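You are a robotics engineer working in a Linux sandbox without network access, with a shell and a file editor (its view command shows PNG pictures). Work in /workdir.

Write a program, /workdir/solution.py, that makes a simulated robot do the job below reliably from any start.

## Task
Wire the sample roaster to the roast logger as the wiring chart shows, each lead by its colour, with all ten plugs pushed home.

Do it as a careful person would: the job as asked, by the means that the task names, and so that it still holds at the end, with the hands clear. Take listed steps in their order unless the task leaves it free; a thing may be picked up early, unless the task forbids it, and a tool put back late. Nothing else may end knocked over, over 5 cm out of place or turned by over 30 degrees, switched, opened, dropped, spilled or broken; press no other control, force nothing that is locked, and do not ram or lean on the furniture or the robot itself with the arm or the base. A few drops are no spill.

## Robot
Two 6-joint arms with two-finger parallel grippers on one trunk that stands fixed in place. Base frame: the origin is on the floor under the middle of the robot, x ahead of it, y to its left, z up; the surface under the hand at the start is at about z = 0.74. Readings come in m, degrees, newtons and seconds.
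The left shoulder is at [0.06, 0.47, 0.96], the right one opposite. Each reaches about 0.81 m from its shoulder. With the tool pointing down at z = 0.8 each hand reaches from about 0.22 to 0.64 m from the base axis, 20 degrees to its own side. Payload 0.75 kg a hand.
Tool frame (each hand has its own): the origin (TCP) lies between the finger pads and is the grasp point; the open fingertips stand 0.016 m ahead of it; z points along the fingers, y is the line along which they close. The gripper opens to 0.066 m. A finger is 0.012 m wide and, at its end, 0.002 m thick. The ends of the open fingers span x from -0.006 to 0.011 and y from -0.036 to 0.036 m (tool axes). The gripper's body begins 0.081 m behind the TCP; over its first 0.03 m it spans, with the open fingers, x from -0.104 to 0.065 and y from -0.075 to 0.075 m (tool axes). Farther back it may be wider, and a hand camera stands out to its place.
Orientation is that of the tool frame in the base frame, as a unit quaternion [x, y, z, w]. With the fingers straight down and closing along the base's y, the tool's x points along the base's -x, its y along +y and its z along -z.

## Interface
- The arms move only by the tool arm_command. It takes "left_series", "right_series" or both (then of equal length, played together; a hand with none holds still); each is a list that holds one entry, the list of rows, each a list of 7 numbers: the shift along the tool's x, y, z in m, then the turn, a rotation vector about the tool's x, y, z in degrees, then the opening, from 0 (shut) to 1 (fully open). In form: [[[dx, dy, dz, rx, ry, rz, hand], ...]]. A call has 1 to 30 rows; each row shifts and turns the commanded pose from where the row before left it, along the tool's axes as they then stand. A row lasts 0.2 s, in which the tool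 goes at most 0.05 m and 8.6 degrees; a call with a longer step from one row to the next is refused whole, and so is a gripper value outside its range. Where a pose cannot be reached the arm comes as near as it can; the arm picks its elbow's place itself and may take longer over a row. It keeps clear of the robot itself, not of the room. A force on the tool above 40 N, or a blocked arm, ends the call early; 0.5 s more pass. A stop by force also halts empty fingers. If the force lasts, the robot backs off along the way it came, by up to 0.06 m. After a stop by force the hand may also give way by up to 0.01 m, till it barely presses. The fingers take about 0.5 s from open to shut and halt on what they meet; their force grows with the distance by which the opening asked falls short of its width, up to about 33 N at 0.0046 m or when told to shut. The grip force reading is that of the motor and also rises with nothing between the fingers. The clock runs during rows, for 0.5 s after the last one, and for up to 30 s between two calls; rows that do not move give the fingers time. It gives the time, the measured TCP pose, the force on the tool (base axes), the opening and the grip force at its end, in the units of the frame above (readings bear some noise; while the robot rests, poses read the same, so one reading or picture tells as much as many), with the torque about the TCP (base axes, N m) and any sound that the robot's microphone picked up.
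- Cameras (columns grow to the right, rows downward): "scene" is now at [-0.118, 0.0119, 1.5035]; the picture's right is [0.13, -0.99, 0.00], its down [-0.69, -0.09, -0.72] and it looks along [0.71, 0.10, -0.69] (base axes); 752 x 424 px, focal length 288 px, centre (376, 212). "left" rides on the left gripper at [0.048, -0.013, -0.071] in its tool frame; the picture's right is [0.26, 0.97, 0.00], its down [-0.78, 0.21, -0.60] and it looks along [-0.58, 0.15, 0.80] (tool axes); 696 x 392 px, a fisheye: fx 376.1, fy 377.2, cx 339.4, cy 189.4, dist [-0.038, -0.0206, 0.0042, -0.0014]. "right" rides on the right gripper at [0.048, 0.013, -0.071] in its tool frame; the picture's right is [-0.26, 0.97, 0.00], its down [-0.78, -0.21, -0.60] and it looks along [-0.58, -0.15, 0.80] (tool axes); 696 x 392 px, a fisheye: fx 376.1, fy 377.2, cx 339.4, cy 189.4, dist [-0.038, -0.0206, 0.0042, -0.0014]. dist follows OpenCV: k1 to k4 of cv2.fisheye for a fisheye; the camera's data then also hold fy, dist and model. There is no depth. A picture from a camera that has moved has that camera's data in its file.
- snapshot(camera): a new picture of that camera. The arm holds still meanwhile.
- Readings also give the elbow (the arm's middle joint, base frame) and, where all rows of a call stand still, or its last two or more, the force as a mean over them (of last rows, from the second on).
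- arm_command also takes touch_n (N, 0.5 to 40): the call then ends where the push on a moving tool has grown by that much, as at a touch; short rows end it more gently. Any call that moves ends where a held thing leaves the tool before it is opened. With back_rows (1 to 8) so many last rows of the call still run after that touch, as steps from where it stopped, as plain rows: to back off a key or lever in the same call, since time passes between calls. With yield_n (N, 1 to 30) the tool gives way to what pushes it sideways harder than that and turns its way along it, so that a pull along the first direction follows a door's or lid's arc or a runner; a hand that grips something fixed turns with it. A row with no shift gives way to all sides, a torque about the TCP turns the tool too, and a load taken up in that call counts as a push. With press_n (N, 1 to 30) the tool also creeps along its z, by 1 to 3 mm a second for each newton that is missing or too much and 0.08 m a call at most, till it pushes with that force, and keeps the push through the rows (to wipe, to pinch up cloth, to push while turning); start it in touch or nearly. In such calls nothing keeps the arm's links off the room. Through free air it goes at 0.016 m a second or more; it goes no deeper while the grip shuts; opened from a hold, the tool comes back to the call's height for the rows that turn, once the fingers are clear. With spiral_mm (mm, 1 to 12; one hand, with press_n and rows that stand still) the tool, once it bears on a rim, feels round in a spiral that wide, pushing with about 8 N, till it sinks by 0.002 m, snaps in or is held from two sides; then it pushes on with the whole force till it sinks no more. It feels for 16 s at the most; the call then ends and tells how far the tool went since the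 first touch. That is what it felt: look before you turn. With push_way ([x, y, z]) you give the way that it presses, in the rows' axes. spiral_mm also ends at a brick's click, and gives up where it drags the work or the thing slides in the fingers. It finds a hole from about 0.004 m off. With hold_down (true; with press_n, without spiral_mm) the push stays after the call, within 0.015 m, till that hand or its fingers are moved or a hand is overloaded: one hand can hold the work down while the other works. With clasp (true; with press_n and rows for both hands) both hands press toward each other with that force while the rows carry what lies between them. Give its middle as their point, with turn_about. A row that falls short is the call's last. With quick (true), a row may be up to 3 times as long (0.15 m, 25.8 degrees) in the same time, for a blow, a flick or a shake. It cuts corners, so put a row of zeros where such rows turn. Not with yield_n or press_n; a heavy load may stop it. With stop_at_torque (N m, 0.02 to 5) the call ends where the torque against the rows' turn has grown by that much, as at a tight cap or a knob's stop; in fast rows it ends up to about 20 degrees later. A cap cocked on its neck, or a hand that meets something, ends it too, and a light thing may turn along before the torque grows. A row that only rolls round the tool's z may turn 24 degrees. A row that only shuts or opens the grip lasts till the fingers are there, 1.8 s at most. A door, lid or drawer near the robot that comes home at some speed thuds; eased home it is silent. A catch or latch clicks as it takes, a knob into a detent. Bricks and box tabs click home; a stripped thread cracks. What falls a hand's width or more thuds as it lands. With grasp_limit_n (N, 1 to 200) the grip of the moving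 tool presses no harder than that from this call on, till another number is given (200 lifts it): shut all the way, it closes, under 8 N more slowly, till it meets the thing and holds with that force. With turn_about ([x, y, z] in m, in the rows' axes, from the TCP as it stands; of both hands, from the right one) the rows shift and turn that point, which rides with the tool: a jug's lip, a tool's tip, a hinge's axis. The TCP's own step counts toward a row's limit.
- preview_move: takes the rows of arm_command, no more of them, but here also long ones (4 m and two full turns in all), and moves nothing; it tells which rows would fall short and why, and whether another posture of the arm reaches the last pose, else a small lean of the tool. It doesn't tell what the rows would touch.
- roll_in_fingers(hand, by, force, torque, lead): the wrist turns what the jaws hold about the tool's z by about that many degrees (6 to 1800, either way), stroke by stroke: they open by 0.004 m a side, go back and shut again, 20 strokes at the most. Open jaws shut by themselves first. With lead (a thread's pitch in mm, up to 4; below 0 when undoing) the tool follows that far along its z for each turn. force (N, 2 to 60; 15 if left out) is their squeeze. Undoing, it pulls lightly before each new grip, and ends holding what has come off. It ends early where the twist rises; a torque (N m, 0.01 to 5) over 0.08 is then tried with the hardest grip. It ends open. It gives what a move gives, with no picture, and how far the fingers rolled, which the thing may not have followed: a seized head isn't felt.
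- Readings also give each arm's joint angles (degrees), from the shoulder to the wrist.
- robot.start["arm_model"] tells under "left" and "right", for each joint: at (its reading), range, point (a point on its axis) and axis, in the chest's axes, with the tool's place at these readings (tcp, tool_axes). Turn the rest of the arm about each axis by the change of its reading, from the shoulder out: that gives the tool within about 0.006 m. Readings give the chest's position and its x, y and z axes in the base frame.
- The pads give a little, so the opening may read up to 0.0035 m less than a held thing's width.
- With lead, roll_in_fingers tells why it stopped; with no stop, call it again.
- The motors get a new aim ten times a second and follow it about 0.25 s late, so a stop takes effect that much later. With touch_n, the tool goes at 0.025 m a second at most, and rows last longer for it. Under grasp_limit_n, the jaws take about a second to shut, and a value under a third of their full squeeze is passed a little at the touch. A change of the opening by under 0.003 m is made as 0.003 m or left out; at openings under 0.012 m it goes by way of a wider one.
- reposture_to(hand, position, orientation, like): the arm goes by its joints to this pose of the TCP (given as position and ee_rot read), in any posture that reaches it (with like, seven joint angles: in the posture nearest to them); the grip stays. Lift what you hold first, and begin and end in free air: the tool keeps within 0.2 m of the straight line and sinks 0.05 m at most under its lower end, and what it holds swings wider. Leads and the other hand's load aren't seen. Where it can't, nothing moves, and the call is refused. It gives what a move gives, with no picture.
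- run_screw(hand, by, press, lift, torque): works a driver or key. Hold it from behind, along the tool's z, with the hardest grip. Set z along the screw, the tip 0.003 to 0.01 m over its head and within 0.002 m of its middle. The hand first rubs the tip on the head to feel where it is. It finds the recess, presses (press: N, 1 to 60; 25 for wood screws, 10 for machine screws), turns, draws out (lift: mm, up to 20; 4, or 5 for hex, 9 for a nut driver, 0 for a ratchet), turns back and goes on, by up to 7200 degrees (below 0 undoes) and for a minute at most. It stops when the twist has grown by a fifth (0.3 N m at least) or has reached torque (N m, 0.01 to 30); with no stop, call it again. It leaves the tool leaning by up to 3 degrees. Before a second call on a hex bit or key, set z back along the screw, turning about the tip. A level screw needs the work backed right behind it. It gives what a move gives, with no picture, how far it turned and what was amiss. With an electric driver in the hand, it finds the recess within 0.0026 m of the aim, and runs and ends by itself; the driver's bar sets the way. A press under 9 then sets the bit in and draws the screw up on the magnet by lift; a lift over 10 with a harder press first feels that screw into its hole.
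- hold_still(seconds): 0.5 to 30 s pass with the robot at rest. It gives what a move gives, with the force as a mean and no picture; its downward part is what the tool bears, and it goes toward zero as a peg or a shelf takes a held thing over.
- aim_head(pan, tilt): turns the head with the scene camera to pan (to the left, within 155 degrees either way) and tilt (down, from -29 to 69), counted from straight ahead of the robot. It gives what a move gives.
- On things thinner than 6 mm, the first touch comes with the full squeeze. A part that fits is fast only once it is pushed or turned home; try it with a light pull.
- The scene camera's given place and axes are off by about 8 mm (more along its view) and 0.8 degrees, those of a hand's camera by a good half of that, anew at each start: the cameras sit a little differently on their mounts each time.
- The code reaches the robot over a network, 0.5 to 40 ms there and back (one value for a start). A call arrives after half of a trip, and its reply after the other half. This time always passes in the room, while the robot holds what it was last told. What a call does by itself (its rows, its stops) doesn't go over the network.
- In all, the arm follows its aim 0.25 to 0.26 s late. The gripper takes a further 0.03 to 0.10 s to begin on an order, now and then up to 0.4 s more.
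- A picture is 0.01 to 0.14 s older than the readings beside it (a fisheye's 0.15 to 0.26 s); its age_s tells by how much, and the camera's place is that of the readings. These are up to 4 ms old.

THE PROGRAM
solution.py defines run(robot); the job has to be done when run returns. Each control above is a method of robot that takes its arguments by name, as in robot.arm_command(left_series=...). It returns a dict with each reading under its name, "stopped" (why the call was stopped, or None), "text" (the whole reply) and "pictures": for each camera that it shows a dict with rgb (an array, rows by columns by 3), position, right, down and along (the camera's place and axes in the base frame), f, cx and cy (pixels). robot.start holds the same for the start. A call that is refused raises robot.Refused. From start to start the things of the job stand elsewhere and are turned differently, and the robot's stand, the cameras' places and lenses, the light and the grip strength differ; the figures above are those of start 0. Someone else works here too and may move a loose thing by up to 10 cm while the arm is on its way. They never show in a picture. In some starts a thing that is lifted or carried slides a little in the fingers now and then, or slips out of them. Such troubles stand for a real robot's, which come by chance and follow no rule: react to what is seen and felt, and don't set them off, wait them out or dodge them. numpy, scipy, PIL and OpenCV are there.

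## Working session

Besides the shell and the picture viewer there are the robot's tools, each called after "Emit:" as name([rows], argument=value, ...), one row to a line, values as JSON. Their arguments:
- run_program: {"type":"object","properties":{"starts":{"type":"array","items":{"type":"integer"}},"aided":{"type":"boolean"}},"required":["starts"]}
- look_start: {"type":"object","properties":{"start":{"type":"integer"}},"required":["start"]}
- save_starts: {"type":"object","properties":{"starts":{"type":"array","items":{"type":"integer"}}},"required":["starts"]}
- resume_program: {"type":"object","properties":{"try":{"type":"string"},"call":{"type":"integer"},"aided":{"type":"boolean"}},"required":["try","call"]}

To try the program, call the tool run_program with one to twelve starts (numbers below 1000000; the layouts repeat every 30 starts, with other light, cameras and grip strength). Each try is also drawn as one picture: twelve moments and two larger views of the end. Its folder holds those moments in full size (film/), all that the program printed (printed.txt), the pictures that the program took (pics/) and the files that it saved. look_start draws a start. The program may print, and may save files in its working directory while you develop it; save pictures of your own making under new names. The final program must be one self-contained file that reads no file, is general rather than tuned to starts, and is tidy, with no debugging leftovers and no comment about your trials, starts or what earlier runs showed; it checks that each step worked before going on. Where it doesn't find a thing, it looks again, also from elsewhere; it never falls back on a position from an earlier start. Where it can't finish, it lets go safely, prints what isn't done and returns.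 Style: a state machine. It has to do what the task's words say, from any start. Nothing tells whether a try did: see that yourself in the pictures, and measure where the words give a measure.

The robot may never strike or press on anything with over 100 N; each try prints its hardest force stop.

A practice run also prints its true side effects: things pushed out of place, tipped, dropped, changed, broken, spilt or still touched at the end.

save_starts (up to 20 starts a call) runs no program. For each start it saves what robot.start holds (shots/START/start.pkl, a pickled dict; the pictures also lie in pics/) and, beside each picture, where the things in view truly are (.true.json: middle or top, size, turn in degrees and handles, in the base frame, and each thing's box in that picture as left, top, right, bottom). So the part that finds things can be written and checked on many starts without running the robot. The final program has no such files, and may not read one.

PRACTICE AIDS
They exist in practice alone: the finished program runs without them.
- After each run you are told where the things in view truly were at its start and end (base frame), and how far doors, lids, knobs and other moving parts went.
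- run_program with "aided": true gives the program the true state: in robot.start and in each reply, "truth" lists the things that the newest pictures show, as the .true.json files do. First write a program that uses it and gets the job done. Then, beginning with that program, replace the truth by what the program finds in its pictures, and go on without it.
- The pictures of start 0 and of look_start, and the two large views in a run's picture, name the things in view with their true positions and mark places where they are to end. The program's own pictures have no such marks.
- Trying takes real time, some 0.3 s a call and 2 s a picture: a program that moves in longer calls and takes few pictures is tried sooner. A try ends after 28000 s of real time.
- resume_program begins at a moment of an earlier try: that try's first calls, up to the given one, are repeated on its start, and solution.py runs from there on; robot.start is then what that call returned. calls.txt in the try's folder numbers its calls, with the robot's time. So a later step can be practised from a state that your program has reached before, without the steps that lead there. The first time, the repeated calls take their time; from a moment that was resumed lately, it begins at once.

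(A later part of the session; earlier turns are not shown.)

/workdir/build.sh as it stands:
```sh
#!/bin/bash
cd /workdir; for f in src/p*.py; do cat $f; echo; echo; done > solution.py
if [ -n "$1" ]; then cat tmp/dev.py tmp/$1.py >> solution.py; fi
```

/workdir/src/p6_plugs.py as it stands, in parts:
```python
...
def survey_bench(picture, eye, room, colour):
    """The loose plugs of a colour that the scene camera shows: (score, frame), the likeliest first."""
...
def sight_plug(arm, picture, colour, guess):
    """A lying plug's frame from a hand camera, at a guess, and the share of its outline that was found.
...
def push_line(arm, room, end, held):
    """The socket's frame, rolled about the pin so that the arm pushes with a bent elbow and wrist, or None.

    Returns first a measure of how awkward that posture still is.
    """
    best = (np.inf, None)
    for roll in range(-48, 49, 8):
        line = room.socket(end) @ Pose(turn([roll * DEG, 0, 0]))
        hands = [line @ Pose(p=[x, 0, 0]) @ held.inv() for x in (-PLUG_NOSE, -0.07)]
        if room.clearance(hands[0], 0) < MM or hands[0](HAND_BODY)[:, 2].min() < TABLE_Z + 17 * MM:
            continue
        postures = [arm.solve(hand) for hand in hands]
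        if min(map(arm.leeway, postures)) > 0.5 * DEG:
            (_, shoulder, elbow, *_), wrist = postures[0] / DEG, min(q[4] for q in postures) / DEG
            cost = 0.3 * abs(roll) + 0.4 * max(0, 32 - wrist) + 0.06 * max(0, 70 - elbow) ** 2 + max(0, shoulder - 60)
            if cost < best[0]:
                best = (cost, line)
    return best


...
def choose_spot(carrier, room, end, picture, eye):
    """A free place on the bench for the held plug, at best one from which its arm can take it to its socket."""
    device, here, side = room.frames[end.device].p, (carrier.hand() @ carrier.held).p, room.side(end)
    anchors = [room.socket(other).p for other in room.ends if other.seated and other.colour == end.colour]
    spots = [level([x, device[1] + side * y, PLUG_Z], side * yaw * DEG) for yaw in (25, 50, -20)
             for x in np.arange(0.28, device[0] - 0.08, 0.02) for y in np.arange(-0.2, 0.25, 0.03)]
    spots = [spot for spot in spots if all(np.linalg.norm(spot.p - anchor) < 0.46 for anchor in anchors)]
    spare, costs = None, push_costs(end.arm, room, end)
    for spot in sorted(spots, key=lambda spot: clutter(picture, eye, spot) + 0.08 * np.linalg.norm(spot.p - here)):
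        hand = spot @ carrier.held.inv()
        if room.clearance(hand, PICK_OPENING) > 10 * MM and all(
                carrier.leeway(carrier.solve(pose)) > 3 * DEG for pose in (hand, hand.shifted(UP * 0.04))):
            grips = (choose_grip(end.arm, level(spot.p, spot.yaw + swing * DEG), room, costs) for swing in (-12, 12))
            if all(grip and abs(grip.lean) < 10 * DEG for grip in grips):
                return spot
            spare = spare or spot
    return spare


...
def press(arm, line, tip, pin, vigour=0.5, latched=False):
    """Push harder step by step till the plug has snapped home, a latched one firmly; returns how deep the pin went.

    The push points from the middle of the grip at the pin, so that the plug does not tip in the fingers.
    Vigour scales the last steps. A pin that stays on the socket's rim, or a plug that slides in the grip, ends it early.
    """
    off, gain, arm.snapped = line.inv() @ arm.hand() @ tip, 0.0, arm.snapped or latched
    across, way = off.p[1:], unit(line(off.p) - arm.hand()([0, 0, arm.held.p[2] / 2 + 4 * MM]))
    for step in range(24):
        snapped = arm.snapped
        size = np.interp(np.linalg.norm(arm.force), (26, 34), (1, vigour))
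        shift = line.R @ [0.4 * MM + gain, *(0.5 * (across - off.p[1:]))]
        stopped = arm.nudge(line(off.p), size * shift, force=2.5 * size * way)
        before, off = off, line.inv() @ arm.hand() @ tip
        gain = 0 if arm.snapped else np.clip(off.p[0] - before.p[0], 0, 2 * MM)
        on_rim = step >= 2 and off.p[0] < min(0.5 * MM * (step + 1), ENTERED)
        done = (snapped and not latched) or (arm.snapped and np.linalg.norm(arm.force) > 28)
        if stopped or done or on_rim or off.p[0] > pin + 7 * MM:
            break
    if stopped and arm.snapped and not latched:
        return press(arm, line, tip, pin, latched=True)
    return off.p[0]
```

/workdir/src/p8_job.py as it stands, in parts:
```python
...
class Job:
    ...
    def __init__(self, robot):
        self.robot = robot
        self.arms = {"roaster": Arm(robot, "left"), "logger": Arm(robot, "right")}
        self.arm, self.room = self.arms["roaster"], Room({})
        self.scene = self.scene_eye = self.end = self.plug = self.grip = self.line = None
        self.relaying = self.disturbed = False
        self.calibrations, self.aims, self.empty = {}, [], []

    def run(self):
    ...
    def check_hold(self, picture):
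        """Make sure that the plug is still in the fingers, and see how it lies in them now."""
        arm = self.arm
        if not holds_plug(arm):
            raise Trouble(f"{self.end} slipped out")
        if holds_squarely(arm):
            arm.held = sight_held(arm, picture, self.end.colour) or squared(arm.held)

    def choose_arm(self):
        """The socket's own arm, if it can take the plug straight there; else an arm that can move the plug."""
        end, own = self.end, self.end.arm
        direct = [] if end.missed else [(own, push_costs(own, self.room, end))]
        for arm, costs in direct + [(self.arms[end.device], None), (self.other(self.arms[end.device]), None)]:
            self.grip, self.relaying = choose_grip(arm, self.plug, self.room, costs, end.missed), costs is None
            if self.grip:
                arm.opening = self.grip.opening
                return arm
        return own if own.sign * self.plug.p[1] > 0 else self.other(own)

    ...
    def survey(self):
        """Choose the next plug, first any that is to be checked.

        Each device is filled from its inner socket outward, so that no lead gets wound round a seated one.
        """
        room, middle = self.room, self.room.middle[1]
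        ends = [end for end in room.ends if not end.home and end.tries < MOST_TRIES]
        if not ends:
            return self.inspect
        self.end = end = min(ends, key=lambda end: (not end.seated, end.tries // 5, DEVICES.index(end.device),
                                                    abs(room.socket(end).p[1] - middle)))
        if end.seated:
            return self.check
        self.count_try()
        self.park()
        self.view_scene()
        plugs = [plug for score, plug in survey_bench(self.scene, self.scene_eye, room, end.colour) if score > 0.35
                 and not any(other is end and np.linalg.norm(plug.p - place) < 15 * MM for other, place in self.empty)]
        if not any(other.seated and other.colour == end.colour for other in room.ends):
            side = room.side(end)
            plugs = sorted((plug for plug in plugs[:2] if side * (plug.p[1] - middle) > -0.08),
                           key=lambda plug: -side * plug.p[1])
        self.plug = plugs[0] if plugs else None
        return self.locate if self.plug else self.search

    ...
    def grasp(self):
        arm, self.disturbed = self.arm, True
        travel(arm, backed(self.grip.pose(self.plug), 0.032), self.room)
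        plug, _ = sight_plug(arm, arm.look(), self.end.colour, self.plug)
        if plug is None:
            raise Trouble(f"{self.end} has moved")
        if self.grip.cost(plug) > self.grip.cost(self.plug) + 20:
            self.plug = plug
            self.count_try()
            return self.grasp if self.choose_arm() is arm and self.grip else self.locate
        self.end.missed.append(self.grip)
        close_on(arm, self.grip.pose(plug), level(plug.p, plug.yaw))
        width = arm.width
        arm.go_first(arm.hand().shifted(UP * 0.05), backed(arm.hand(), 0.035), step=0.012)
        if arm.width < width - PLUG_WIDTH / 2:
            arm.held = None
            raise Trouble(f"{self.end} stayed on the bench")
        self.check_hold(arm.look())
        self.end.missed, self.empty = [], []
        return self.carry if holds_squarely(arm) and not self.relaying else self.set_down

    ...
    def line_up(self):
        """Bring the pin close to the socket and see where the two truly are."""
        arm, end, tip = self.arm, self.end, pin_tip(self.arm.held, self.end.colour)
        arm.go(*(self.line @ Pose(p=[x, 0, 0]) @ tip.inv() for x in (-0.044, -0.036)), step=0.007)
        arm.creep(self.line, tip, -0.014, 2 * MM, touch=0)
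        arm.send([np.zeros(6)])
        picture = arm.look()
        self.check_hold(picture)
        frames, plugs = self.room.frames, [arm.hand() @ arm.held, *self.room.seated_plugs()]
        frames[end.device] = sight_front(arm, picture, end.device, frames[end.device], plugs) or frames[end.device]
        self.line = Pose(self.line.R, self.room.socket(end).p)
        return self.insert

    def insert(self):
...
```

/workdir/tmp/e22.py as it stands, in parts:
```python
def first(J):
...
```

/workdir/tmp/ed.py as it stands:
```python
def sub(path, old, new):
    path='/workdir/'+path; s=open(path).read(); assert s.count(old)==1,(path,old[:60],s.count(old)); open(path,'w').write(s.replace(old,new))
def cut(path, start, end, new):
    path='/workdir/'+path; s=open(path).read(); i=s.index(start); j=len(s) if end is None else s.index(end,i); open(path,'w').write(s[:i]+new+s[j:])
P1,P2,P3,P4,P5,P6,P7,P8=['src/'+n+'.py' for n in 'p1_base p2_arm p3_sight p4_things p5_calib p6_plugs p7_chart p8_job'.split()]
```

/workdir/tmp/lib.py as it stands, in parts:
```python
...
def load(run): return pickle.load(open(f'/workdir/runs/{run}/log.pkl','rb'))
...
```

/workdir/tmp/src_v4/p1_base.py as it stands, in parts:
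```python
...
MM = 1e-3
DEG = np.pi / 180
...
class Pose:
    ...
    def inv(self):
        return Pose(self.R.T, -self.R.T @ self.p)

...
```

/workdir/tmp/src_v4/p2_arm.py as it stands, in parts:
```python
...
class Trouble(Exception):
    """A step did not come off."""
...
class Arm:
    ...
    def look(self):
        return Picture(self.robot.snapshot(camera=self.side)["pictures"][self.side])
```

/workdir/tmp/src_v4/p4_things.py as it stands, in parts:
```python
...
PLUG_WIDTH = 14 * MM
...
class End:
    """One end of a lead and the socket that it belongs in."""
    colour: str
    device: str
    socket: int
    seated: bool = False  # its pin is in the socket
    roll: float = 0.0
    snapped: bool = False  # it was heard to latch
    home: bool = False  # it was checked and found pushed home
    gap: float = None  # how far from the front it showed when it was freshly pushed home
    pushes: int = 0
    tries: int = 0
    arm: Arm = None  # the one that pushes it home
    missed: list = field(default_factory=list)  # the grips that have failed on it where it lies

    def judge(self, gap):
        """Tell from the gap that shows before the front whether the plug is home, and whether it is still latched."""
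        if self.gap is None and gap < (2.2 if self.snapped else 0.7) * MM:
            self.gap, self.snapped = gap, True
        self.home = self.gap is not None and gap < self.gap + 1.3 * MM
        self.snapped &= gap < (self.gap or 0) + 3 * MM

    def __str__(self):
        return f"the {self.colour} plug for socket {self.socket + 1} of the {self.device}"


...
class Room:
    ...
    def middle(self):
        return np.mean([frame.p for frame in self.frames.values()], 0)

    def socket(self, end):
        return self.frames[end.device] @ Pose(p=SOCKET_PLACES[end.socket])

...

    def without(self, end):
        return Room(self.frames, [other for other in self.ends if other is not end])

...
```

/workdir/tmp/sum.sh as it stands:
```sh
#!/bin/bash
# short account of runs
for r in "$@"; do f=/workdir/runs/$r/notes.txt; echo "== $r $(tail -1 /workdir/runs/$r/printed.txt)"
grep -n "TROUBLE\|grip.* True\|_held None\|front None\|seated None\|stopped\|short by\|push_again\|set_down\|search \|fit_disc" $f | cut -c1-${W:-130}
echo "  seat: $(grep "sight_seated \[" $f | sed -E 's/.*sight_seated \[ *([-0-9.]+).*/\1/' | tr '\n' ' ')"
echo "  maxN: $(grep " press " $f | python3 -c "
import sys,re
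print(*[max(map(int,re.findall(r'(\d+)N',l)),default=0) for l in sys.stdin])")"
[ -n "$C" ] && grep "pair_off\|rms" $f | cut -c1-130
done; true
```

```bash
cd /workdir/tmp && cat > ed53.py <<'E'
from ed import *
sub(P4,'''    missed: list = field(default_factory=list)  # the grips that have failed on it where it lies
''','')
sub(P4,'''    def without(self, end):
''','''    def under_lead(self, end, place):
        """Whether a place on the bench is where an end's lead arches down from its socket."""
        x, y, _ = self.socket(end).inv()(place)
        return x > -0.15 and abs(y) < 25 * MM

    def without(self, end):
''')
sub(P6,'''            cost = 0.3 * abs(roll) + 0.4 * max(0, 32 - wrist) + 0.06 * max(0, 70 - elbow) ** 2 + max(0, shoulder - 60)
''','''            cost = abs(roll - end.roll / DEG) if end.seated else 0.3 * abs(roll)
            cost += 0.4 * max(0, 32 - wrist) + 0.06 * max(0, 70 - elbow) ** 2 + max(0, shoulder - 60)
''')
sub(P6,'''    spots = [spot for spot in spots if all(np.linalg.norm(spot.p - anchor) < 0.46 for anchor in anchors)]
''','''    spots = [spot for spot in spots if all(np.linalg.norm(spot.p - anchor) < 0.46 for anchor in anchors)
             and not any(room.under_lead(other, spot.p) for other in room.ends if other is not end)]
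''')
sub(P6,'''        done = (snapped and not latched) or (arm.snapped and np.linalg.norm(arm.force) > 28)
''','''        done = snapped and (not latched or np.linalg.norm(arm.force) > 28)
''')
sub(P8,'''        self.relaying = self.disturbed = False
        self.calibrations, self.aims, self.empty = {}, [], []
''','''        self.clearing = self.relaying = self.disturbed = False
        self.calibrations, self.aims, self.empty = {}, [], []
        self.place, self.missed = np.zeros(3), []
''')
sub(P8,'''        direct = [] if end.missed else''','''        direct = [] if self.clearing or self.missed else''')
sub(P8,'costs, end.missed), costs','costs, self.missed), costs')
sub(P8,'self.end.missed.append(self.grip)','self.missed.append(self.grip)')
sub(P8,'''        if arm.width < width - PLUG_WIDTH / 2:
            arm.held = None
            raise Trouble(f"{self.end} stayed on the bench")
        self.check_hold(arm.look())
        self.end.missed, self.empty = [], []
''','''        picture = arm.look()
        if arm.width < width - PLUG_WIDTH / 2 or (self.grip.back and sight_plug(arm, picture, self.end.colour, plug)[0]):
            arm.held = None
            raise Trouble(f"{self.end} stayed on the bench")
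        self.check_hold(picture)
        self.missed, self.empty = [], []
''')
cut(P8,'''        plugs = [plug for score, plug in survey_bench''','''        return self.locate if self.plug else self.search''','''        self.plug, self.clearing = self.loose_plug(end), False
        for other in ends:
            plug = other.device == end.device and other.tries == 0 and self.loose_plug(other)
            if plug and room.under_lead(end, plug.p):
                self.end, self.plug, self.clearing, other.tries = other, plug, True, 1
                break
        if self.plug and np.linalg.norm(self.plug.p - self.place) > 8 * MM:
            self.place, self.missed = self.plug.p, []
''')
sub(P8,'''    def choose_arm(self):''','''    def loose_plug(self, end):
        """Where the scene camera shows an end's plug, or None. Of two, it is the one on its device's side."""
        room, side = self.room, self.room.side(end)
        plugs = [plug for score, plug in survey_bench(self.scene, self.scene_eye, room, end.colour) if score > 0.35
                 and not any(other is end and np.linalg.norm(plug.p - place) < 15 * MM for other, place in self.empty)]
        if not any(other.seated and other.colour == end.colour for other in room.ends):
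            plugs = sorted((plug for plug in plugs[:2] if side * (plug.p[1] - room.middle[1]) > -0.08),
                           key=lambda plug: -side * plug.p[1])
        return plugs[0] if plugs else None

    def choose_arm(self):''')
sub(P8,'''so that no lead gets wound round a seated one.
''','''so that no lead gets wound round a seated one.
        A plug that would come to lie under the next lead is moved away first.
''')
E
python3 ed53.py && cd .. && ./build.sh full && sed -n '/def survey(self)/,/def search/p' src/p8_job.py
```

```text
    def survey(self):
        """Choose the next plug, first any that is to be checked.

        Each device is filled from its inner socket outward, so that no lead gets wound round a seated one.
        A plug that would come to lie under the next lead is moved away first.
        """
        room, middle = self.room, self.room.middle[1]
        ends = [end for end in room.ends if not end.home and end.tries < MOST_TRIES]
        if not ends:
            return self.inspect
        self.end = end = min(ends, key=lambda end: (not end.seated, end.tries // 5, DEVICES.index(end.device),
                                                    abs(room.socket(end).p[1] - middle)))
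        if end.seated:
            return self.check
        self.count_try()
        self.park()
        self.view_scene()
        self.plug, self.clearing = self.loose_plug(end), False
        for other in ends:
            plug = other.device == end.device and other.tries == 0 and self.loose_plug(other)
            if plug and room.under_lead(end, plug.p):
                self.end, self.plug, self.clearing, other.tries = other, plug, True, 1
                break
        if self.plug and np.linalg.norm(self.plug.p - self.place) > 8 * MM:
            self.place, self.missed = self.plug.p, []
        return self.locate if self.plug else self.search

    def search(self):
```

Emit:
run_program(starts=[71,85,86,87,89,91,92,102], aided=true)

```text
start 71: the program ran to its end; ended at 949 s after 746 calls; force stops 0; side effects: none; picture: runs/036_start71/film.png
truly, at the start (base frame, m): yellow lead middle [0.431, 0.04, 0.743]; yellow plug middle [0.437, 0.342, 0.747], turned 3.0 degrees; yellow plug middle [0.396, -0.261, 0.747], turned -8.0 degrees; green lead middle [0.474, 0.125, 0.743]; green plug middle [0.493, 0.427, 0.747], turned -4.0 degrees; green plug middle [0.455, -0.178, 0.747], turned -4.0 degrees; white lead middle [0.316, 0.135, 0.743]; white plug middle [0.324, 0.438, 0.747], turned -2.0 degrees; white plug middle [0.308, -0.168, 0.747], turned -2.0 degrees; blue lead middle [0.341, 0.212, 0.743]; blue plug middle [0.348, 0.512, 0.747], turned -2.0 degrees; blue plug middle [0.332, -0.089, 0.747], turned -2.0 degrees; red lead middle [0.417, 0.224, 0.743]; red plug middle [0.426, 0.523, 0.747], turned -1.0 degrees; red plug middle [0.379, -0.073, 0.747], turned -15.0 degrees
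truly, at the end (base frame, m): yellow lead middle [0.393, 0.209, 0.758]; yellow plug middle [0.524, 0.395, 0.785], turned -90.0 degrees; yellow plug middle [0.524, 0.035, 0.785], turned 90.0 degrees; green lead middle [0.394, 0.163, 0.756]; green plug middle [0.524, 0.345, 0.785], turned -90.0 degrees; green plug middle [0.524, -0.015, 0.785], turned 91.0 degrees; white lead middle [0.374, 0.176, 0.759]; white plug middle [0.524, 0.295, 0.785], turned -90.0 degrees; white plug middle [0.524, 0.085, 0.785], turned 90.0 degrees; blue lead middle [0.393, 0.076, 0.761]; blue plug middle [0.522, 0.245, 0.785], turned -90.0 degrees; blue plug middle [0.522, -0.115, 0.785], turned 89.0 degrees; red lead middle [0.38, 0.056, 0.757]; red plug middle [0.522, 0.195, 0.785], turned -90.0 degrees; red plug middle [0.522, -0.065, 0.785], turned 90.0 degrees; new ring burr middle [0.376, -0.45, 0.751], turned -90.0 degrees
All ten plugs are home.
{'pecks': 11, 'snaps': np.int64(10), 'relays': 1, 'troubles': 0, 'again': 0}

start 85: the program ran to its end; ended at 830 s after 657 calls; force stops 0; side effects: none; picture: runs/036_start85/film.png
truly, at the start (base frame, m): yellow lead middle [0.289, -0.125, 0.744]; yellow plug middle [0.312, 0.167, 0.747], turned 15.0 degrees; yellow plug middle [0.265, -0.42, 0.747], turned 7.0 degrees; green lead middle [0.46, 0.006, 0.744]; green plug middle [0.445, 0.306, 0.747], turned 2.0 degrees; green plug middle [0.461, -0.296, 0.747], turned 2.0 degrees; white lead middle [0.488, -0.092, 0.743]; white plug middle [0.474, 0.209, 0.747], turned -1.0 degrees; white plug middle [0.502, -0.392, 0.747], turned 8.0 degrees; blue lead middle [0.288, -0.102, 0.743]; blue plug middle [0.267, 0.196, 0.747], turned 2.0 degrees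; blue plug middle [0.315, -0.4, 0.747], turned 4.0 degrees; red lead middle [0.488, -0.125, 0.744]; red plug middle [0.413, 0.166, 0.747], turned 15.0 degrees; red plug middle [0.547, -0.418, 0.747], turned 16.0 degrees; new ring burr middle [0.376, -0.65, 0.751], turned -90.0 degrees
truly, at the end (base frame, m): yellow lead middle [0.392, 0.017, 0.759]; yellow plug middle [0.524, 0.195, 0.785], turned -90.0 degrees; yellow plug middle [0.524, -0.165, 0.785], turned 90.0 degrees; green lead middle [0.399, -0.015, 0.757]; green plug middle [0.524, 0.145, 0.785], turned -90.0 degrees; green plug middle [0.524, -0.215, 0.785], turned 89.0 degrees; white lead middle [0.426, -0.074, 0.758]; white plug middle [0.524, 0.095, 0.785], turned -90.0 degrees; white plug middle [0.524, -0.115, 0.785], turned 90.0 degrees; blue lead middle [0.392, -0.131, 0.76]; blue plug middle [0.522, 0.045, 0.785], turned -90.0 degrees; blue plug middle [0.522, -0.315, 0.785], turned 89.0 degrees; red lead middle [0.418, -0.146, 0.758]; red plug middle [0.522, -0.005, 0.785], turned -90.0 degrees; red plug middle [0.522, -0.265, 0.785], turned 90.0 degrees; new ring burr middle [0.376, -0.65, 0.751], turned -90.0 degrees
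All ten plugs are home.
{'pecks': 10, 'snaps': np.int64(10), 'relays': 0, 'troubles': 0, 'again': 0}

start 86: the program ran to its end; ended at 1238 s after 902 calls; force stops 0; side effects: none; picture: runs/036_start86/film.png
truly, at the start (base frame, m): yellow lead middle [0.39, 0.148, 0.743]; yellow plug middle [0.36, 0.449, 0.747], turned 6.0 degrees; yellow plug middle [0.419, -0.154, 0.747], turned 6.0 degrees; green lead middle [0.46, -0.044, 0.744]; green plug middle [0.5, 0.255, 0.747], turned 2.0 degrees; green plug middle [0.408, -0.342, 0.747], turned -9.0 degrees; white lead middle [0.468, 0.054, 0.743]; white plug middle [0.439, 0.353, 0.747], turned 2.0 degrees; white plug middle [0.507, -0.243, 0.747], turned 5.0 degrees; blue lead middle [0.32, -0.015, 0.743]; blue plug middle [0.292, 0.284, 0.747], turned 5.0 degrees; blue plug middle [0.347, -0.314, 0.747], turned 5.0 degrees; red lead middle [0.477, 0.123, 0.743]; red plug middle [0.453, 0.42, 0.747], turned 1.0 degrees; red plug middle [0.476, -0.172, 0.747], turned -8.0 degrees
truly, at the end (base frame, m): yellow lead middle [0.394, 0.118, 0.757]; yellow plug middle [0.524, 0.295, 0.785], turned -90.0 degrees; yellow plug middle [0.524, -0.065, 0.785], turned 90.0 degrees; green lead middle [0.429, 0.051, 0.761]; green plug middle [0.524, 0.245, 0.785], turned -90.0 degrees; green plug middle [0.524, -0.115, 0.785], turned 36.0 degrees; white lead middle [0.426, 0.088, 0.758]; white plug middle [0.524, 0.195, 0.785], turned -90.0 degrees; white plug middle [0.524, -0.015, 0.785], turned 91.0 degrees; blue lead middle [0.394, -0.026, 0.757]; blue plug middle [0.522, 0.145, 0.785], turned -90.0 degrees; blue plug middle [0.522, -0.215, 0.785], turned 90.0 degrees; red lead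 middle [0.448, 0.015, 0.76]; red plug middle [0.522, 0.095, 0.785], turned -90.0 degrees; red plug middle [0.52, -0.165, 0.785], turned 90.0 degrees; new ring burr middle [0.376, -0.55, 0.751], turned -90.0 degrees
grasp: the fingers shut on nothing
grasp: the fingers shut on nothing
grasp: the fingers shut on nothing
grasp: the fingers shut on nothing
grasp: the right arm has no way there
grasp: the fingers shut on nothing
grasp: the fingers shut on nothing
All ten plugs are home.
{'pecks': 10, 'snaps': np.int64(10), 'relays': 2, 'troubles': 7, 'again': 1}

start 87: the program ran to its end; ended at 883 s after 727 calls; force stops 1, the hardest at 40 N; side effects: none; picture: runs/036_start87/film.png
truly, at the start (base frame, m): yellow lead middle [0.357, -0.041, 0.743]; yellow plug middle [0.302, 0.257, 0.747], turned 11.0 degrees; yellow plug middle [0.412, -0.339, 0.747], turned 10.0 degrees; green lead middle [0.448, 0.097, 0.744]; green plug middle [0.454, 0.4, 0.747], turned 1.0 degrees; green plug middle [0.424, -0.205, 0.747], turned -7.0 degrees; white lead middle [0.285, -0.021, 0.743]; white plug middle [0.235, 0.278, 0.747], turned 10.0 degrees; white plug middle [0.336, -0.32, 0.747], turned 10.0 degrees; blue lead middle [0.307, 0.038, 0.744]; blue plug middle [0.334, 0.337, 0.747], turned -5.0 degrees; blue plug middle [0.279, -0.261, 0.747], turned -3.0 degrees; red lead middle [0.451, -0.068, 0.743]; red plug middle [0.458, 0.232, 0.75], turned -8.0 degrees; red plug middle [0.459, -0.368, 0.747], turned -1.0 degrees
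truly, at the end (base frame, m): yellow lead middle [0.394, 0.11, 0.758]; yellow plug middle [0.524, 0.295, 0.785], turned -90.0 degrees; yellow plug middle [0.524, -0.065, 0.785], turned 90.0 degrees; green lead middle [0.399, 0.08, 0.757]; green plug middle [0.524, 0.245, 0.785], turned -90.0 degrees; green plug middle [0.524, -0.115, 0.785], turned 90.0 degrees; white lead middle [0.378, 0.062, 0.759]; white plug middle [0.524, 0.195, 0.785], turned -90.0 degrees; white plug middle [0.524, -0.015, 0.785], turned 90.0 degrees; blue lead middle [0.393, -0.02, 0.762]; blue plug middle [0.522, 0.145, 0.785], turned -90.0 degrees; blue plug middle [0.522, -0.215, 0.785], turned 89.0 degrees; red lead middle [0.38, -0.048, 0.756]; red plug middle [0.522, 0.095, 0.785], turned -90.0 degrees; red plug middle [0.522, -0.165, 0.785], turned 90.0 degrees; new ring burr middle [0.376, -0.55, 0.751], turned -90.0 degrees
All ten plugs are home.
{'pecks': 11, 'snaps': np.int64(10), 'relays': 0, 'troubles': 0, 'again': 1}

start 89: the program ran to its end; ended at 853 s after 669 calls; force stops 0; side effects: none; picture: runs/036_start89/film.png
truly, at the start (base frame, m): yellow lead middle [0.417, 0.061, 0.743]; yellow plug middle [0.36, 0.358, 0.747], turned 11.0 degrees; yellow plug middle [0.475, -0.237, 0.747], turned 11.0 degrees; green lead middle [0.501, -0.16, 0.743]; green plug middle [0.495, 0.143, 0.747], turned 1.0 degrees; green plug middle [0.508, -0.463, 0.747], turned 1.0 degrees; white lead middle [0.314, -0.121, 0.743]; white plug middle [0.289, 0.181, 0.747], turned 2.0 degrees; white plug middle [0.346, -0.421, 0.747], turned 7.0 degrees; blue lead middle [0.283, -0.009, 0.743]; blue plug middle [0.268, 0.288, 0.747], turned 1.0 degrees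; blue plug middle [0.299, -0.306, 0.747], turned 11.0 degrees; red lead middle [0.404, -0.057, 0.743]; red plug middle [0.333, 0.236, 0.747], turned 14.0 degrees; red plug middle [0.475, -0.349, 0.747], turned 14.0 degrees
truly, at the end (base frame, m): yellow lead middle [0.398, 0.025, 0.755]; yellow plug middle [0.524, 0.195, 0.785], turned -90.0 degrees; yellow plug middle [0.524, -0.165, 0.785], turned 90.0 degrees; green lead middle [0.487, -0.07, 0.754]; green plug middle [0.524, 0.145, 0.785], turned -90.0 degrees; green plug middle [0.524, -0.215, 0.785], turned 90.0 degrees; white lead middle [0.426, -0.094, 0.769]; white plug middle [0.524, 0.095, 0.785], turned -89.0 degrees; white plug middle [0.524, -0.115, 0.785], turned 90.0 degrees; blue lead middle [0.432, -0.087, 0.769]; blue plug middle [0.522, 0.045, 0.785], turned -90.0 degrees; blue plug middle [0.522, -0.315, 0.785], turned 89.0 degrees; red lead middle [0.38, -0.135, 0.755]; red plug middle [0.522, -0.005, 0.785], turned -91.0 degrees; red plug middle [0.522, -0.265, 0.785], turned 90.0 degrees; new ring burr middle [0.376, -0.65, 0.751], turned -90.0 degrees
All ten plugs are home.
{'pecks': 10, 'snaps': np.int64(10), 'relays': 0, 'troubles': 0, 'again': 0}

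start 91: the program ran to its end; ended at 890 s after 718 calls; force stops 0; side effects: none; picture: runs/036_start91/film.png
truly, at the start (base frame, m): yellow lead middle [0.361, 0.034, 0.743]; yellow plug middle [0.356, 0.337, 0.747], turned 1.0 degrees; yellow plug middle [0.367, -0.269, 0.747], turned 1.0 degrees; green lead middle [0.408, -0.168, 0.743]; green plug middle [0.376, 0.133, 0.747], turned 6.0 degrees; green plug middle [0.44, -0.469, 0.747], turned 6.0 degrees; white lead middle [0.305, -0.062, 0.743]; white plug middle [0.32, 0.24, 0.747], turned -3.0 degrees; white plug middle [0.29, -0.365, 0.747], turned -3.0 degrees; blue lead middle [0.257, 0.01, 0.743]; blue plug middle [0.277, 0.31, 0.747], turned -4.0 degrees; blue plug middle [0.238, -0.29, 0.747], turned -4.0 degrees; red lead middle [0.45, -0.119, 0.743]; red plug middle [0.412, 0.179, 0.747], turned 7.0 degrees; red plug middle [0.487, -0.417, 0.747], turned 7.0 degrees
truly, at the end (base frame, m): yellow lead middle [0.343, 0.018, 0.758]; yellow plug middle [0.474, 0.195, 0.785], turned -90.0 degrees; yellow plug middle [0.474, -0.165, 0.785], turned 90.0 degrees; green lead middle [0.345, -0.039, 0.757]; green plug middle [0.474, 0.145, 0.785], turned -90.0 degrees; green plug middle [0.474, -0.215, 0.785], turned 90.0 degrees; white lead middle [0.325, -0.026, 0.759]; white plug middle [0.474, 0.095, 0.785], turned -90.0 degrees; white plug middle [0.474, -0.115, 0.785], turned 90.0 degrees; blue lead middle [0.341, -0.13, 0.762]; blue plug middle [0.472, 0.045, 0.785], turned -90.0 degrees; blue plug middle [0.472, -0.315, 0.785], turned 90.0 degrees; red lead middle [0.336, -0.164, 0.756]; red plug middle [0.472, -0.005, 0.785], turned -91.0 degrees; red plug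 middle [0.472, -0.265, 0.785], turned 90.0 degrees; new ring burr middle [0.326, -0.65, 0.751], turned -90.0 degrees
All ten plugs are home.
{'pecks': 10, 'snaps': np.int64(10), 'relays': 0, 'troubles': 0, 'again': 1}

start 92: the program ran to its end; ended at 941 s after 770 calls; force stops 2, the hardest at 40 N; side effects: none; picture: runs/036_start92/film.png
truly, at the start (base frame, m): yellow lead middle [0.273, -0.021, 0.743]; yellow plug middle [0.305, 0.281, 0.747], turned -6.0 degrees; yellow plug middle [0.241, -0.322, 0.747], turned -6.0 degrees; green lead middle [0.502, 0.044, 0.743]; green plug middle [0.498, 0.347, 0.747], turned 1.0 degrees; green plug middle [0.506, -0.259, 0.747], turned 1.0 degrees; white lead middle [0.432, 0.133, 0.744]; white plug middle [0.377, 0.429, 0.747], turned 9.0 degrees; white plug middle [0.48, -0.163, 0.747], turned 6.0 degrees; blue lead middle [0.236, 0.067, 0.743]; blue plug middle [0.232, 0.368, 0.747], turned 1.0 degrees; blue plug middle [0.229, -0.233, 0.747], turned -4.0 degrees; red lead middle [0.455, 0.066, 0.744]; red plug middle [0.419, 0.352, 0.747], turned 29.0 degrees; red plug middle [0.461, -0.229, 0.747], turned 15.0 degrees
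truly, at the end (base frame, m): yellow lead middle [0.392, 0.112, 0.761]; yellow plug middle [0.524, 0.295, 0.785], turned -90.0 degrees; yellow plug middle [0.524, -0.065, 0.785], turned 90.0 degrees; green lead middle [0.401, 0.065, 0.756]; green plug middle [0.524, 0.245, 0.785], turned -90.0 degrees; green plug middle [0.524, -0.115, 0.785], turned 90.0 degrees; white lead middle [0.377, 0.11, 0.756]; white plug middle [0.524, 0.195, 0.785], turned -90.0 degrees; white plug middle [0.524, -0.015, 0.785], turned 90.0 degrees; blue lead middle [0.392, -0.027, 0.761]; blue plug middle [0.522, 0.145, 0.785], turned -90.0 degrees; blue plug middle [0.522, -0.215, 0.785], turned 90.0 degrees; red lead middle [0.379, -0.047, 0.757]; red plug middle [0.522, 0.095, 0.785], turned -90.0 degrees; red plug middle [0.522, -0.165, 0.785], turned 90.0 degrees; new ring burr middle [0.376, -0.55, 0.751], turned -90.0 degrees
All ten plugs are home.
{'pecks': 13, 'snaps': np.int64(10), 'relays': 0, 'troubles': 0, 'again': 0}

start 102: the program ran to its end; ended at 856 s after 675 calls; force stops 0; side effects: none; picture: runs/036_start102/film.png
truly, at the start (base frame, m): yellow lead middle [0.299, -0.053, 0.743]; yellow plug middle [0.233, 0.243, 0.747], turned 17.0 degrees; yellow plug middle [0.36, -0.35, 0.747], turned 11.0 degrees; green lead middle [0.501, -0.01, 0.744]; green plug middle [0.511, 0.292, 0.747], turned -2.0 degrees; green plug middle [0.478, -0.311, 0.747], turned -1.0 degrees; white lead middle [0.416, 0.111, 0.743]; white plug middle [0.416, 0.414, 0.747], turned 0.0 degrees; white plug middle [0.417, -0.191, 0.747], turned 0.0 degrees; blue lead middle [0.264, 0.022, 0.743]; blue plug middle [0.245, 0.322, 0.747], turned 7.0 degrees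; blue plug middle [0.283, -0.278, 0.747], turned 4.0 degrees; red lead middle [0.484, -0.09, 0.743]; red plug middle [0.465, 0.209, 0.747], turned 2.0 degrees; red plug middle [0.502, -0.39, 0.747], turned 1.0 degrees
truly, at the end (base frame, m): yellow lead middle [0.391, 0.113, 0.762]; yellow plug middle [0.524, 0.295, 0.785], turned -90.0 degrees; yellow plug middle [0.524, -0.065, 0.785], turned 90.0 degrees; green lead middle [0.445, 0.048, 0.756]; green plug middle [0.524, 0.245, 0.785], turned -90.0 degrees; green plug middle [0.524, -0.115, 0.785], turned 145.0 degrees; white lead middle [0.374, 0.1, 0.756]; white plug middle [0.524, 0.195, 0.785], turned -90.0 degrees; white plug middle [0.524, -0.015, 0.785], turned 90.0 degrees; blue lead middle [0.392, -0.027, 0.759]; blue plug middle [0.522, 0.145, 0.785], turned -90.0 degrees; blue plug middle [0.522, -0.215, 0.785], turned 90.0 degrees; red lead middle [0.382, -0.056, 0.755]; red plug middle [0.522, 0.095, 0.785], turned -90.0 degrees; red plug middle [0.522, -0.165, 0.785], turned 90.0 degrees; new ring burr middle [0.376, -0.55, 0.751], turned -90.0 degrees
All ten plugs are home.
{'pecks': 10, 'snaps': np.int64(10), 'relays': 0, 'troubles': 0, 'again': 0}
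```

```bash
cd /workdir && W=150 tmp/sum.sh 036_start86 036_start87 036_start91 036_start92; grep -n -A9 "insert the red plug for socket 4 of the logger\|check the red plug for socket 4 of the logger" runs/036_start86/notes.txt | cut -c1-300 | grep -v "survey\|seek_plug\|locate"; python3 - <<'E'
import pickle
L=pickle.load(open('/workdir/runs/036_start86/log.pkl','rb'))['log']
last=None
for i,l in enumerate(L):
    for t in l['truth'] or []:
        if t['name']=='red plug' and t['centre'][1]<-0.1 and t['centre'][2]>0.78 and t['centre'][0]>0.51 and t['centre']!=last: print(i,l['state'],l['end'],t['centre'],t['yaw'],t.get('tilt')); last=t['centre']
E
```

```text
== 036_start86 {'pecks': 10, 'snaps': np.int64(10), 'relays': 2, 'troubles': 7, 'again': 1}
139:  TROUBLE the fingers shut on nothing w0.0000 #59
145:    grip right True 32 -12 0.016 0.027 0.0 3
151:379 set_down the white plug for socket 1 of the logger
206:    grip right True 26 30 0.016 0.027 -0.004 0
210:  TROUBLE the fingers shut on nothing w0.0000 #80
216:    grip right True 32 -30 0.016 0.027 -0.004 3
220:  TROUBLE the fingers shut on nothing w0.0000 #83
226:    grip right True 32 30 0.016 0.045 0.0 0
230:  TROUBLE the fingers shut on nothing w0.0000 #86
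236:    grip right True 32 -30 0.016 0.027 -0.004 3
239:  TROUBLE the right arm has no way there w0.0160 #89
245:    grip right True 32 30 0.016 0.045 0.0 0
249:  TROUBLE the fingers shut on nothing w0.0000 #92
304:    grip right True 38 30 0.016 0.045 0.0 0
308:  TROUBLE the fingers shut on nothing w0.0000 #110
314:    grip right True 38 30 0.016 0.045 0.0 0
320:759 set_down the green plug for socket 3 of the logger
357:843 push_again the blue plug for socket 4 of the roaster
  seat: -13.2 -13.1 -13.6 -13.4 -13.2 -13.7 -13.7 -13.7 -13. -13.2 -13.6 -14.7 -14.7 -14.3 -13.9 -13.5 -13.3 -14. -14.8 -13.4 -13.2 -13.5 -14.9 -14.4 -13.9 -13.8 -13.4 -14. -14.7 -13.2 -13.3 
  maxN: 31 29 22 31 31 30 31 39 31 33 30
== 036_start87 {'pecks': 11, 'snaps': np.int64(10), 'relays': 0, 'troubles': 0, 'again': 1}
77:      TEXT 220 ['stopped in row 2 (left hand): the force on the tool passed its limit at 40 N (the readings are from after the ']
83:225 push_again the white plug for socket 3 of the roaster
  seat: -13.3 -14. -18.3 -13.7 -13.7 -12.8 -13.7 -13.4 -13.3 -13.4 -13. -13.5 -14.5 -14.2 -14.3 -13.2 -13.1 -13.2 -13.4 -13.4 -13.1 
  maxN: 29 30 40 28 24 22 30 30 27 26 26
== 036_start91 {'pecks': 10, 'snaps': np.int64(10), 'relays': 0, 'troubles': 0, 'again': 1}
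269:660 push_again the green plug for socket 2 of the roaster
  seat: -13.2 -13.8 -13.6 -12.8 -14.3 -13.3 -13.4 -13.5 -13.3 -12.9 -14.3 -14.4 -14.5 -14.1 -14. -14.3 -13.5 -13.3 -13.2 -13.4 -13.2 -14. -14.4 -14.5 -14.1 -14.3 -13.5 -13.3 -13.2 -13.4 -13. 
  maxN: 28 29 26 27 27 36 27 26 24 21 32
== 036_start92 {'pecks': 13, 'snaps': np.int64(10), 'relays': 0, 'troubles': 0, 'again': 0}
149:      TEXT 395 ['stopped in row 2 (right hand): the force on the tool passed its limit at 40 N (the readings are from after the']
168:      TEXT 465 ['stopped in row 2 (right hand): the force on the tool passed its limit at 40 N (the readings are from after the']
  seat: -13.5 -13.9 -14.2 -13.6 -14.5 -14. -13.6 -13.6 -13.7 -13.3 -13.9 -14.8 -14.5 -14.3 -14.5 -13.8 -13.4 -13.5 -13.7 -13.2 
  maxN: 27 23 29 20 20 36 35 37 36 32 32 19 26
267:640 insert the red plug for socket 4 of the logger
268-     creep 13: (-6.6 -0.1 -0.3) (-5.7 0.2 0.3) (-4.0 -0.1 -0.1) (-3.1 -0.2 0.2) (-0.9 0.7 0.2) (0.1 -0.1 0.2) (1.2 0.1 0.1) (1.8 0.2 -0.3) (2.1 0.1 -0.4) (2.3 0.3 -0.5) #98
269-      TEXT 657 ['heard: snap']
270-     press 5: (3.4 0.2 -0.1 17N) (6.1 -0.2 -0.0 27N) (6.6 -0.2 -0.1 27N) (11.0 -0.0 -0.2 26N) (11.1 -0.0 -0.4 39N) q [ 37.  41.  81. -14.  42.  49.] #98
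271-658 release the red plug for socket 4 of the logger
272:661 check the red plug for socket 4 of the logger
273-     sight_front [ 533.4 -119.9  782.7] #99 1.00
274-     sight_seated [-13.7  -0.1  -0.1] [-1.7  0.6 -0.7] #99 0.99 0.96 0.99 0.93 0.53 0.41
276-    -> the blue plug for socket 5 of the logger [ 344.  -328.2  747. ] [  0.   0. -85.]
279-    grip right False 32 0 0.025 0.0 0.0 0
280-667 grasp the blue plug for socket 5 of the logger
281-     sight_plug [ 344.  -325.3  746. ] [ -1.    2.4 -88.7] #102 0.94 0.94
--
386:873 check the red plug for socket 4 of the logger
387-     sight_front [ 533.3 -119.8  783.3] #130 0.96
388-     sight_seated [-14.8  -0.1  -0. ] [12.3  0.6  0.5] #130 1.00 1.00 1.00 1.00 0.94 0.94
390-875 check the blue plug for socket 5 of the logger
391-     sight_front [ 533.2 -119.6  783. ] #131 0.99
392-     sight_seated [-13.4   0.2  -0.2] [-6.2  0.7 -0.5] #131 0.76 0.96 0.77 0.97 0.44 0.46
394-877 check the green plug for socket 3 of the logger
395-     sight_front [ 532.8 -119.5  783.2] #132 0.98
--
428:895 check the red plug for socket 4 of the logger
429-     sight_front [ 533.2 -119.8  782.8] #140 0.96
430-     sight_seated [-14.7  -0.1  -0.1] [12.4  0.8  0.5] #140 1.00 1.00 1.00 1.00 0.94 0.94
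432-897 check the blue plug for socket 5 of the logger
433-     sight_front [ 533.3 -119.6  782.9] #141 1.00
434-     sight_seated [-13.2  -0.1  -0.2] [-12.7   0.9  -1.4] #141 0.97 0.96 0.96 0.96 0.44 0.45
436-899 check the green plug for socket 3 of the logger
437-     sight_front [ 533.  -119.5  782.8] #142 1.00
99 check ('red', 'logger', 3) [0.522, -0.165, 0.785] 90.0 90
114 grasp ('green', 'logger', 2) [0.521, -0.166, 0.787] 91.0 83
115 survey ('green', 'logger', 2) [0.52, -0.165, 0.785] 90.0 89
```

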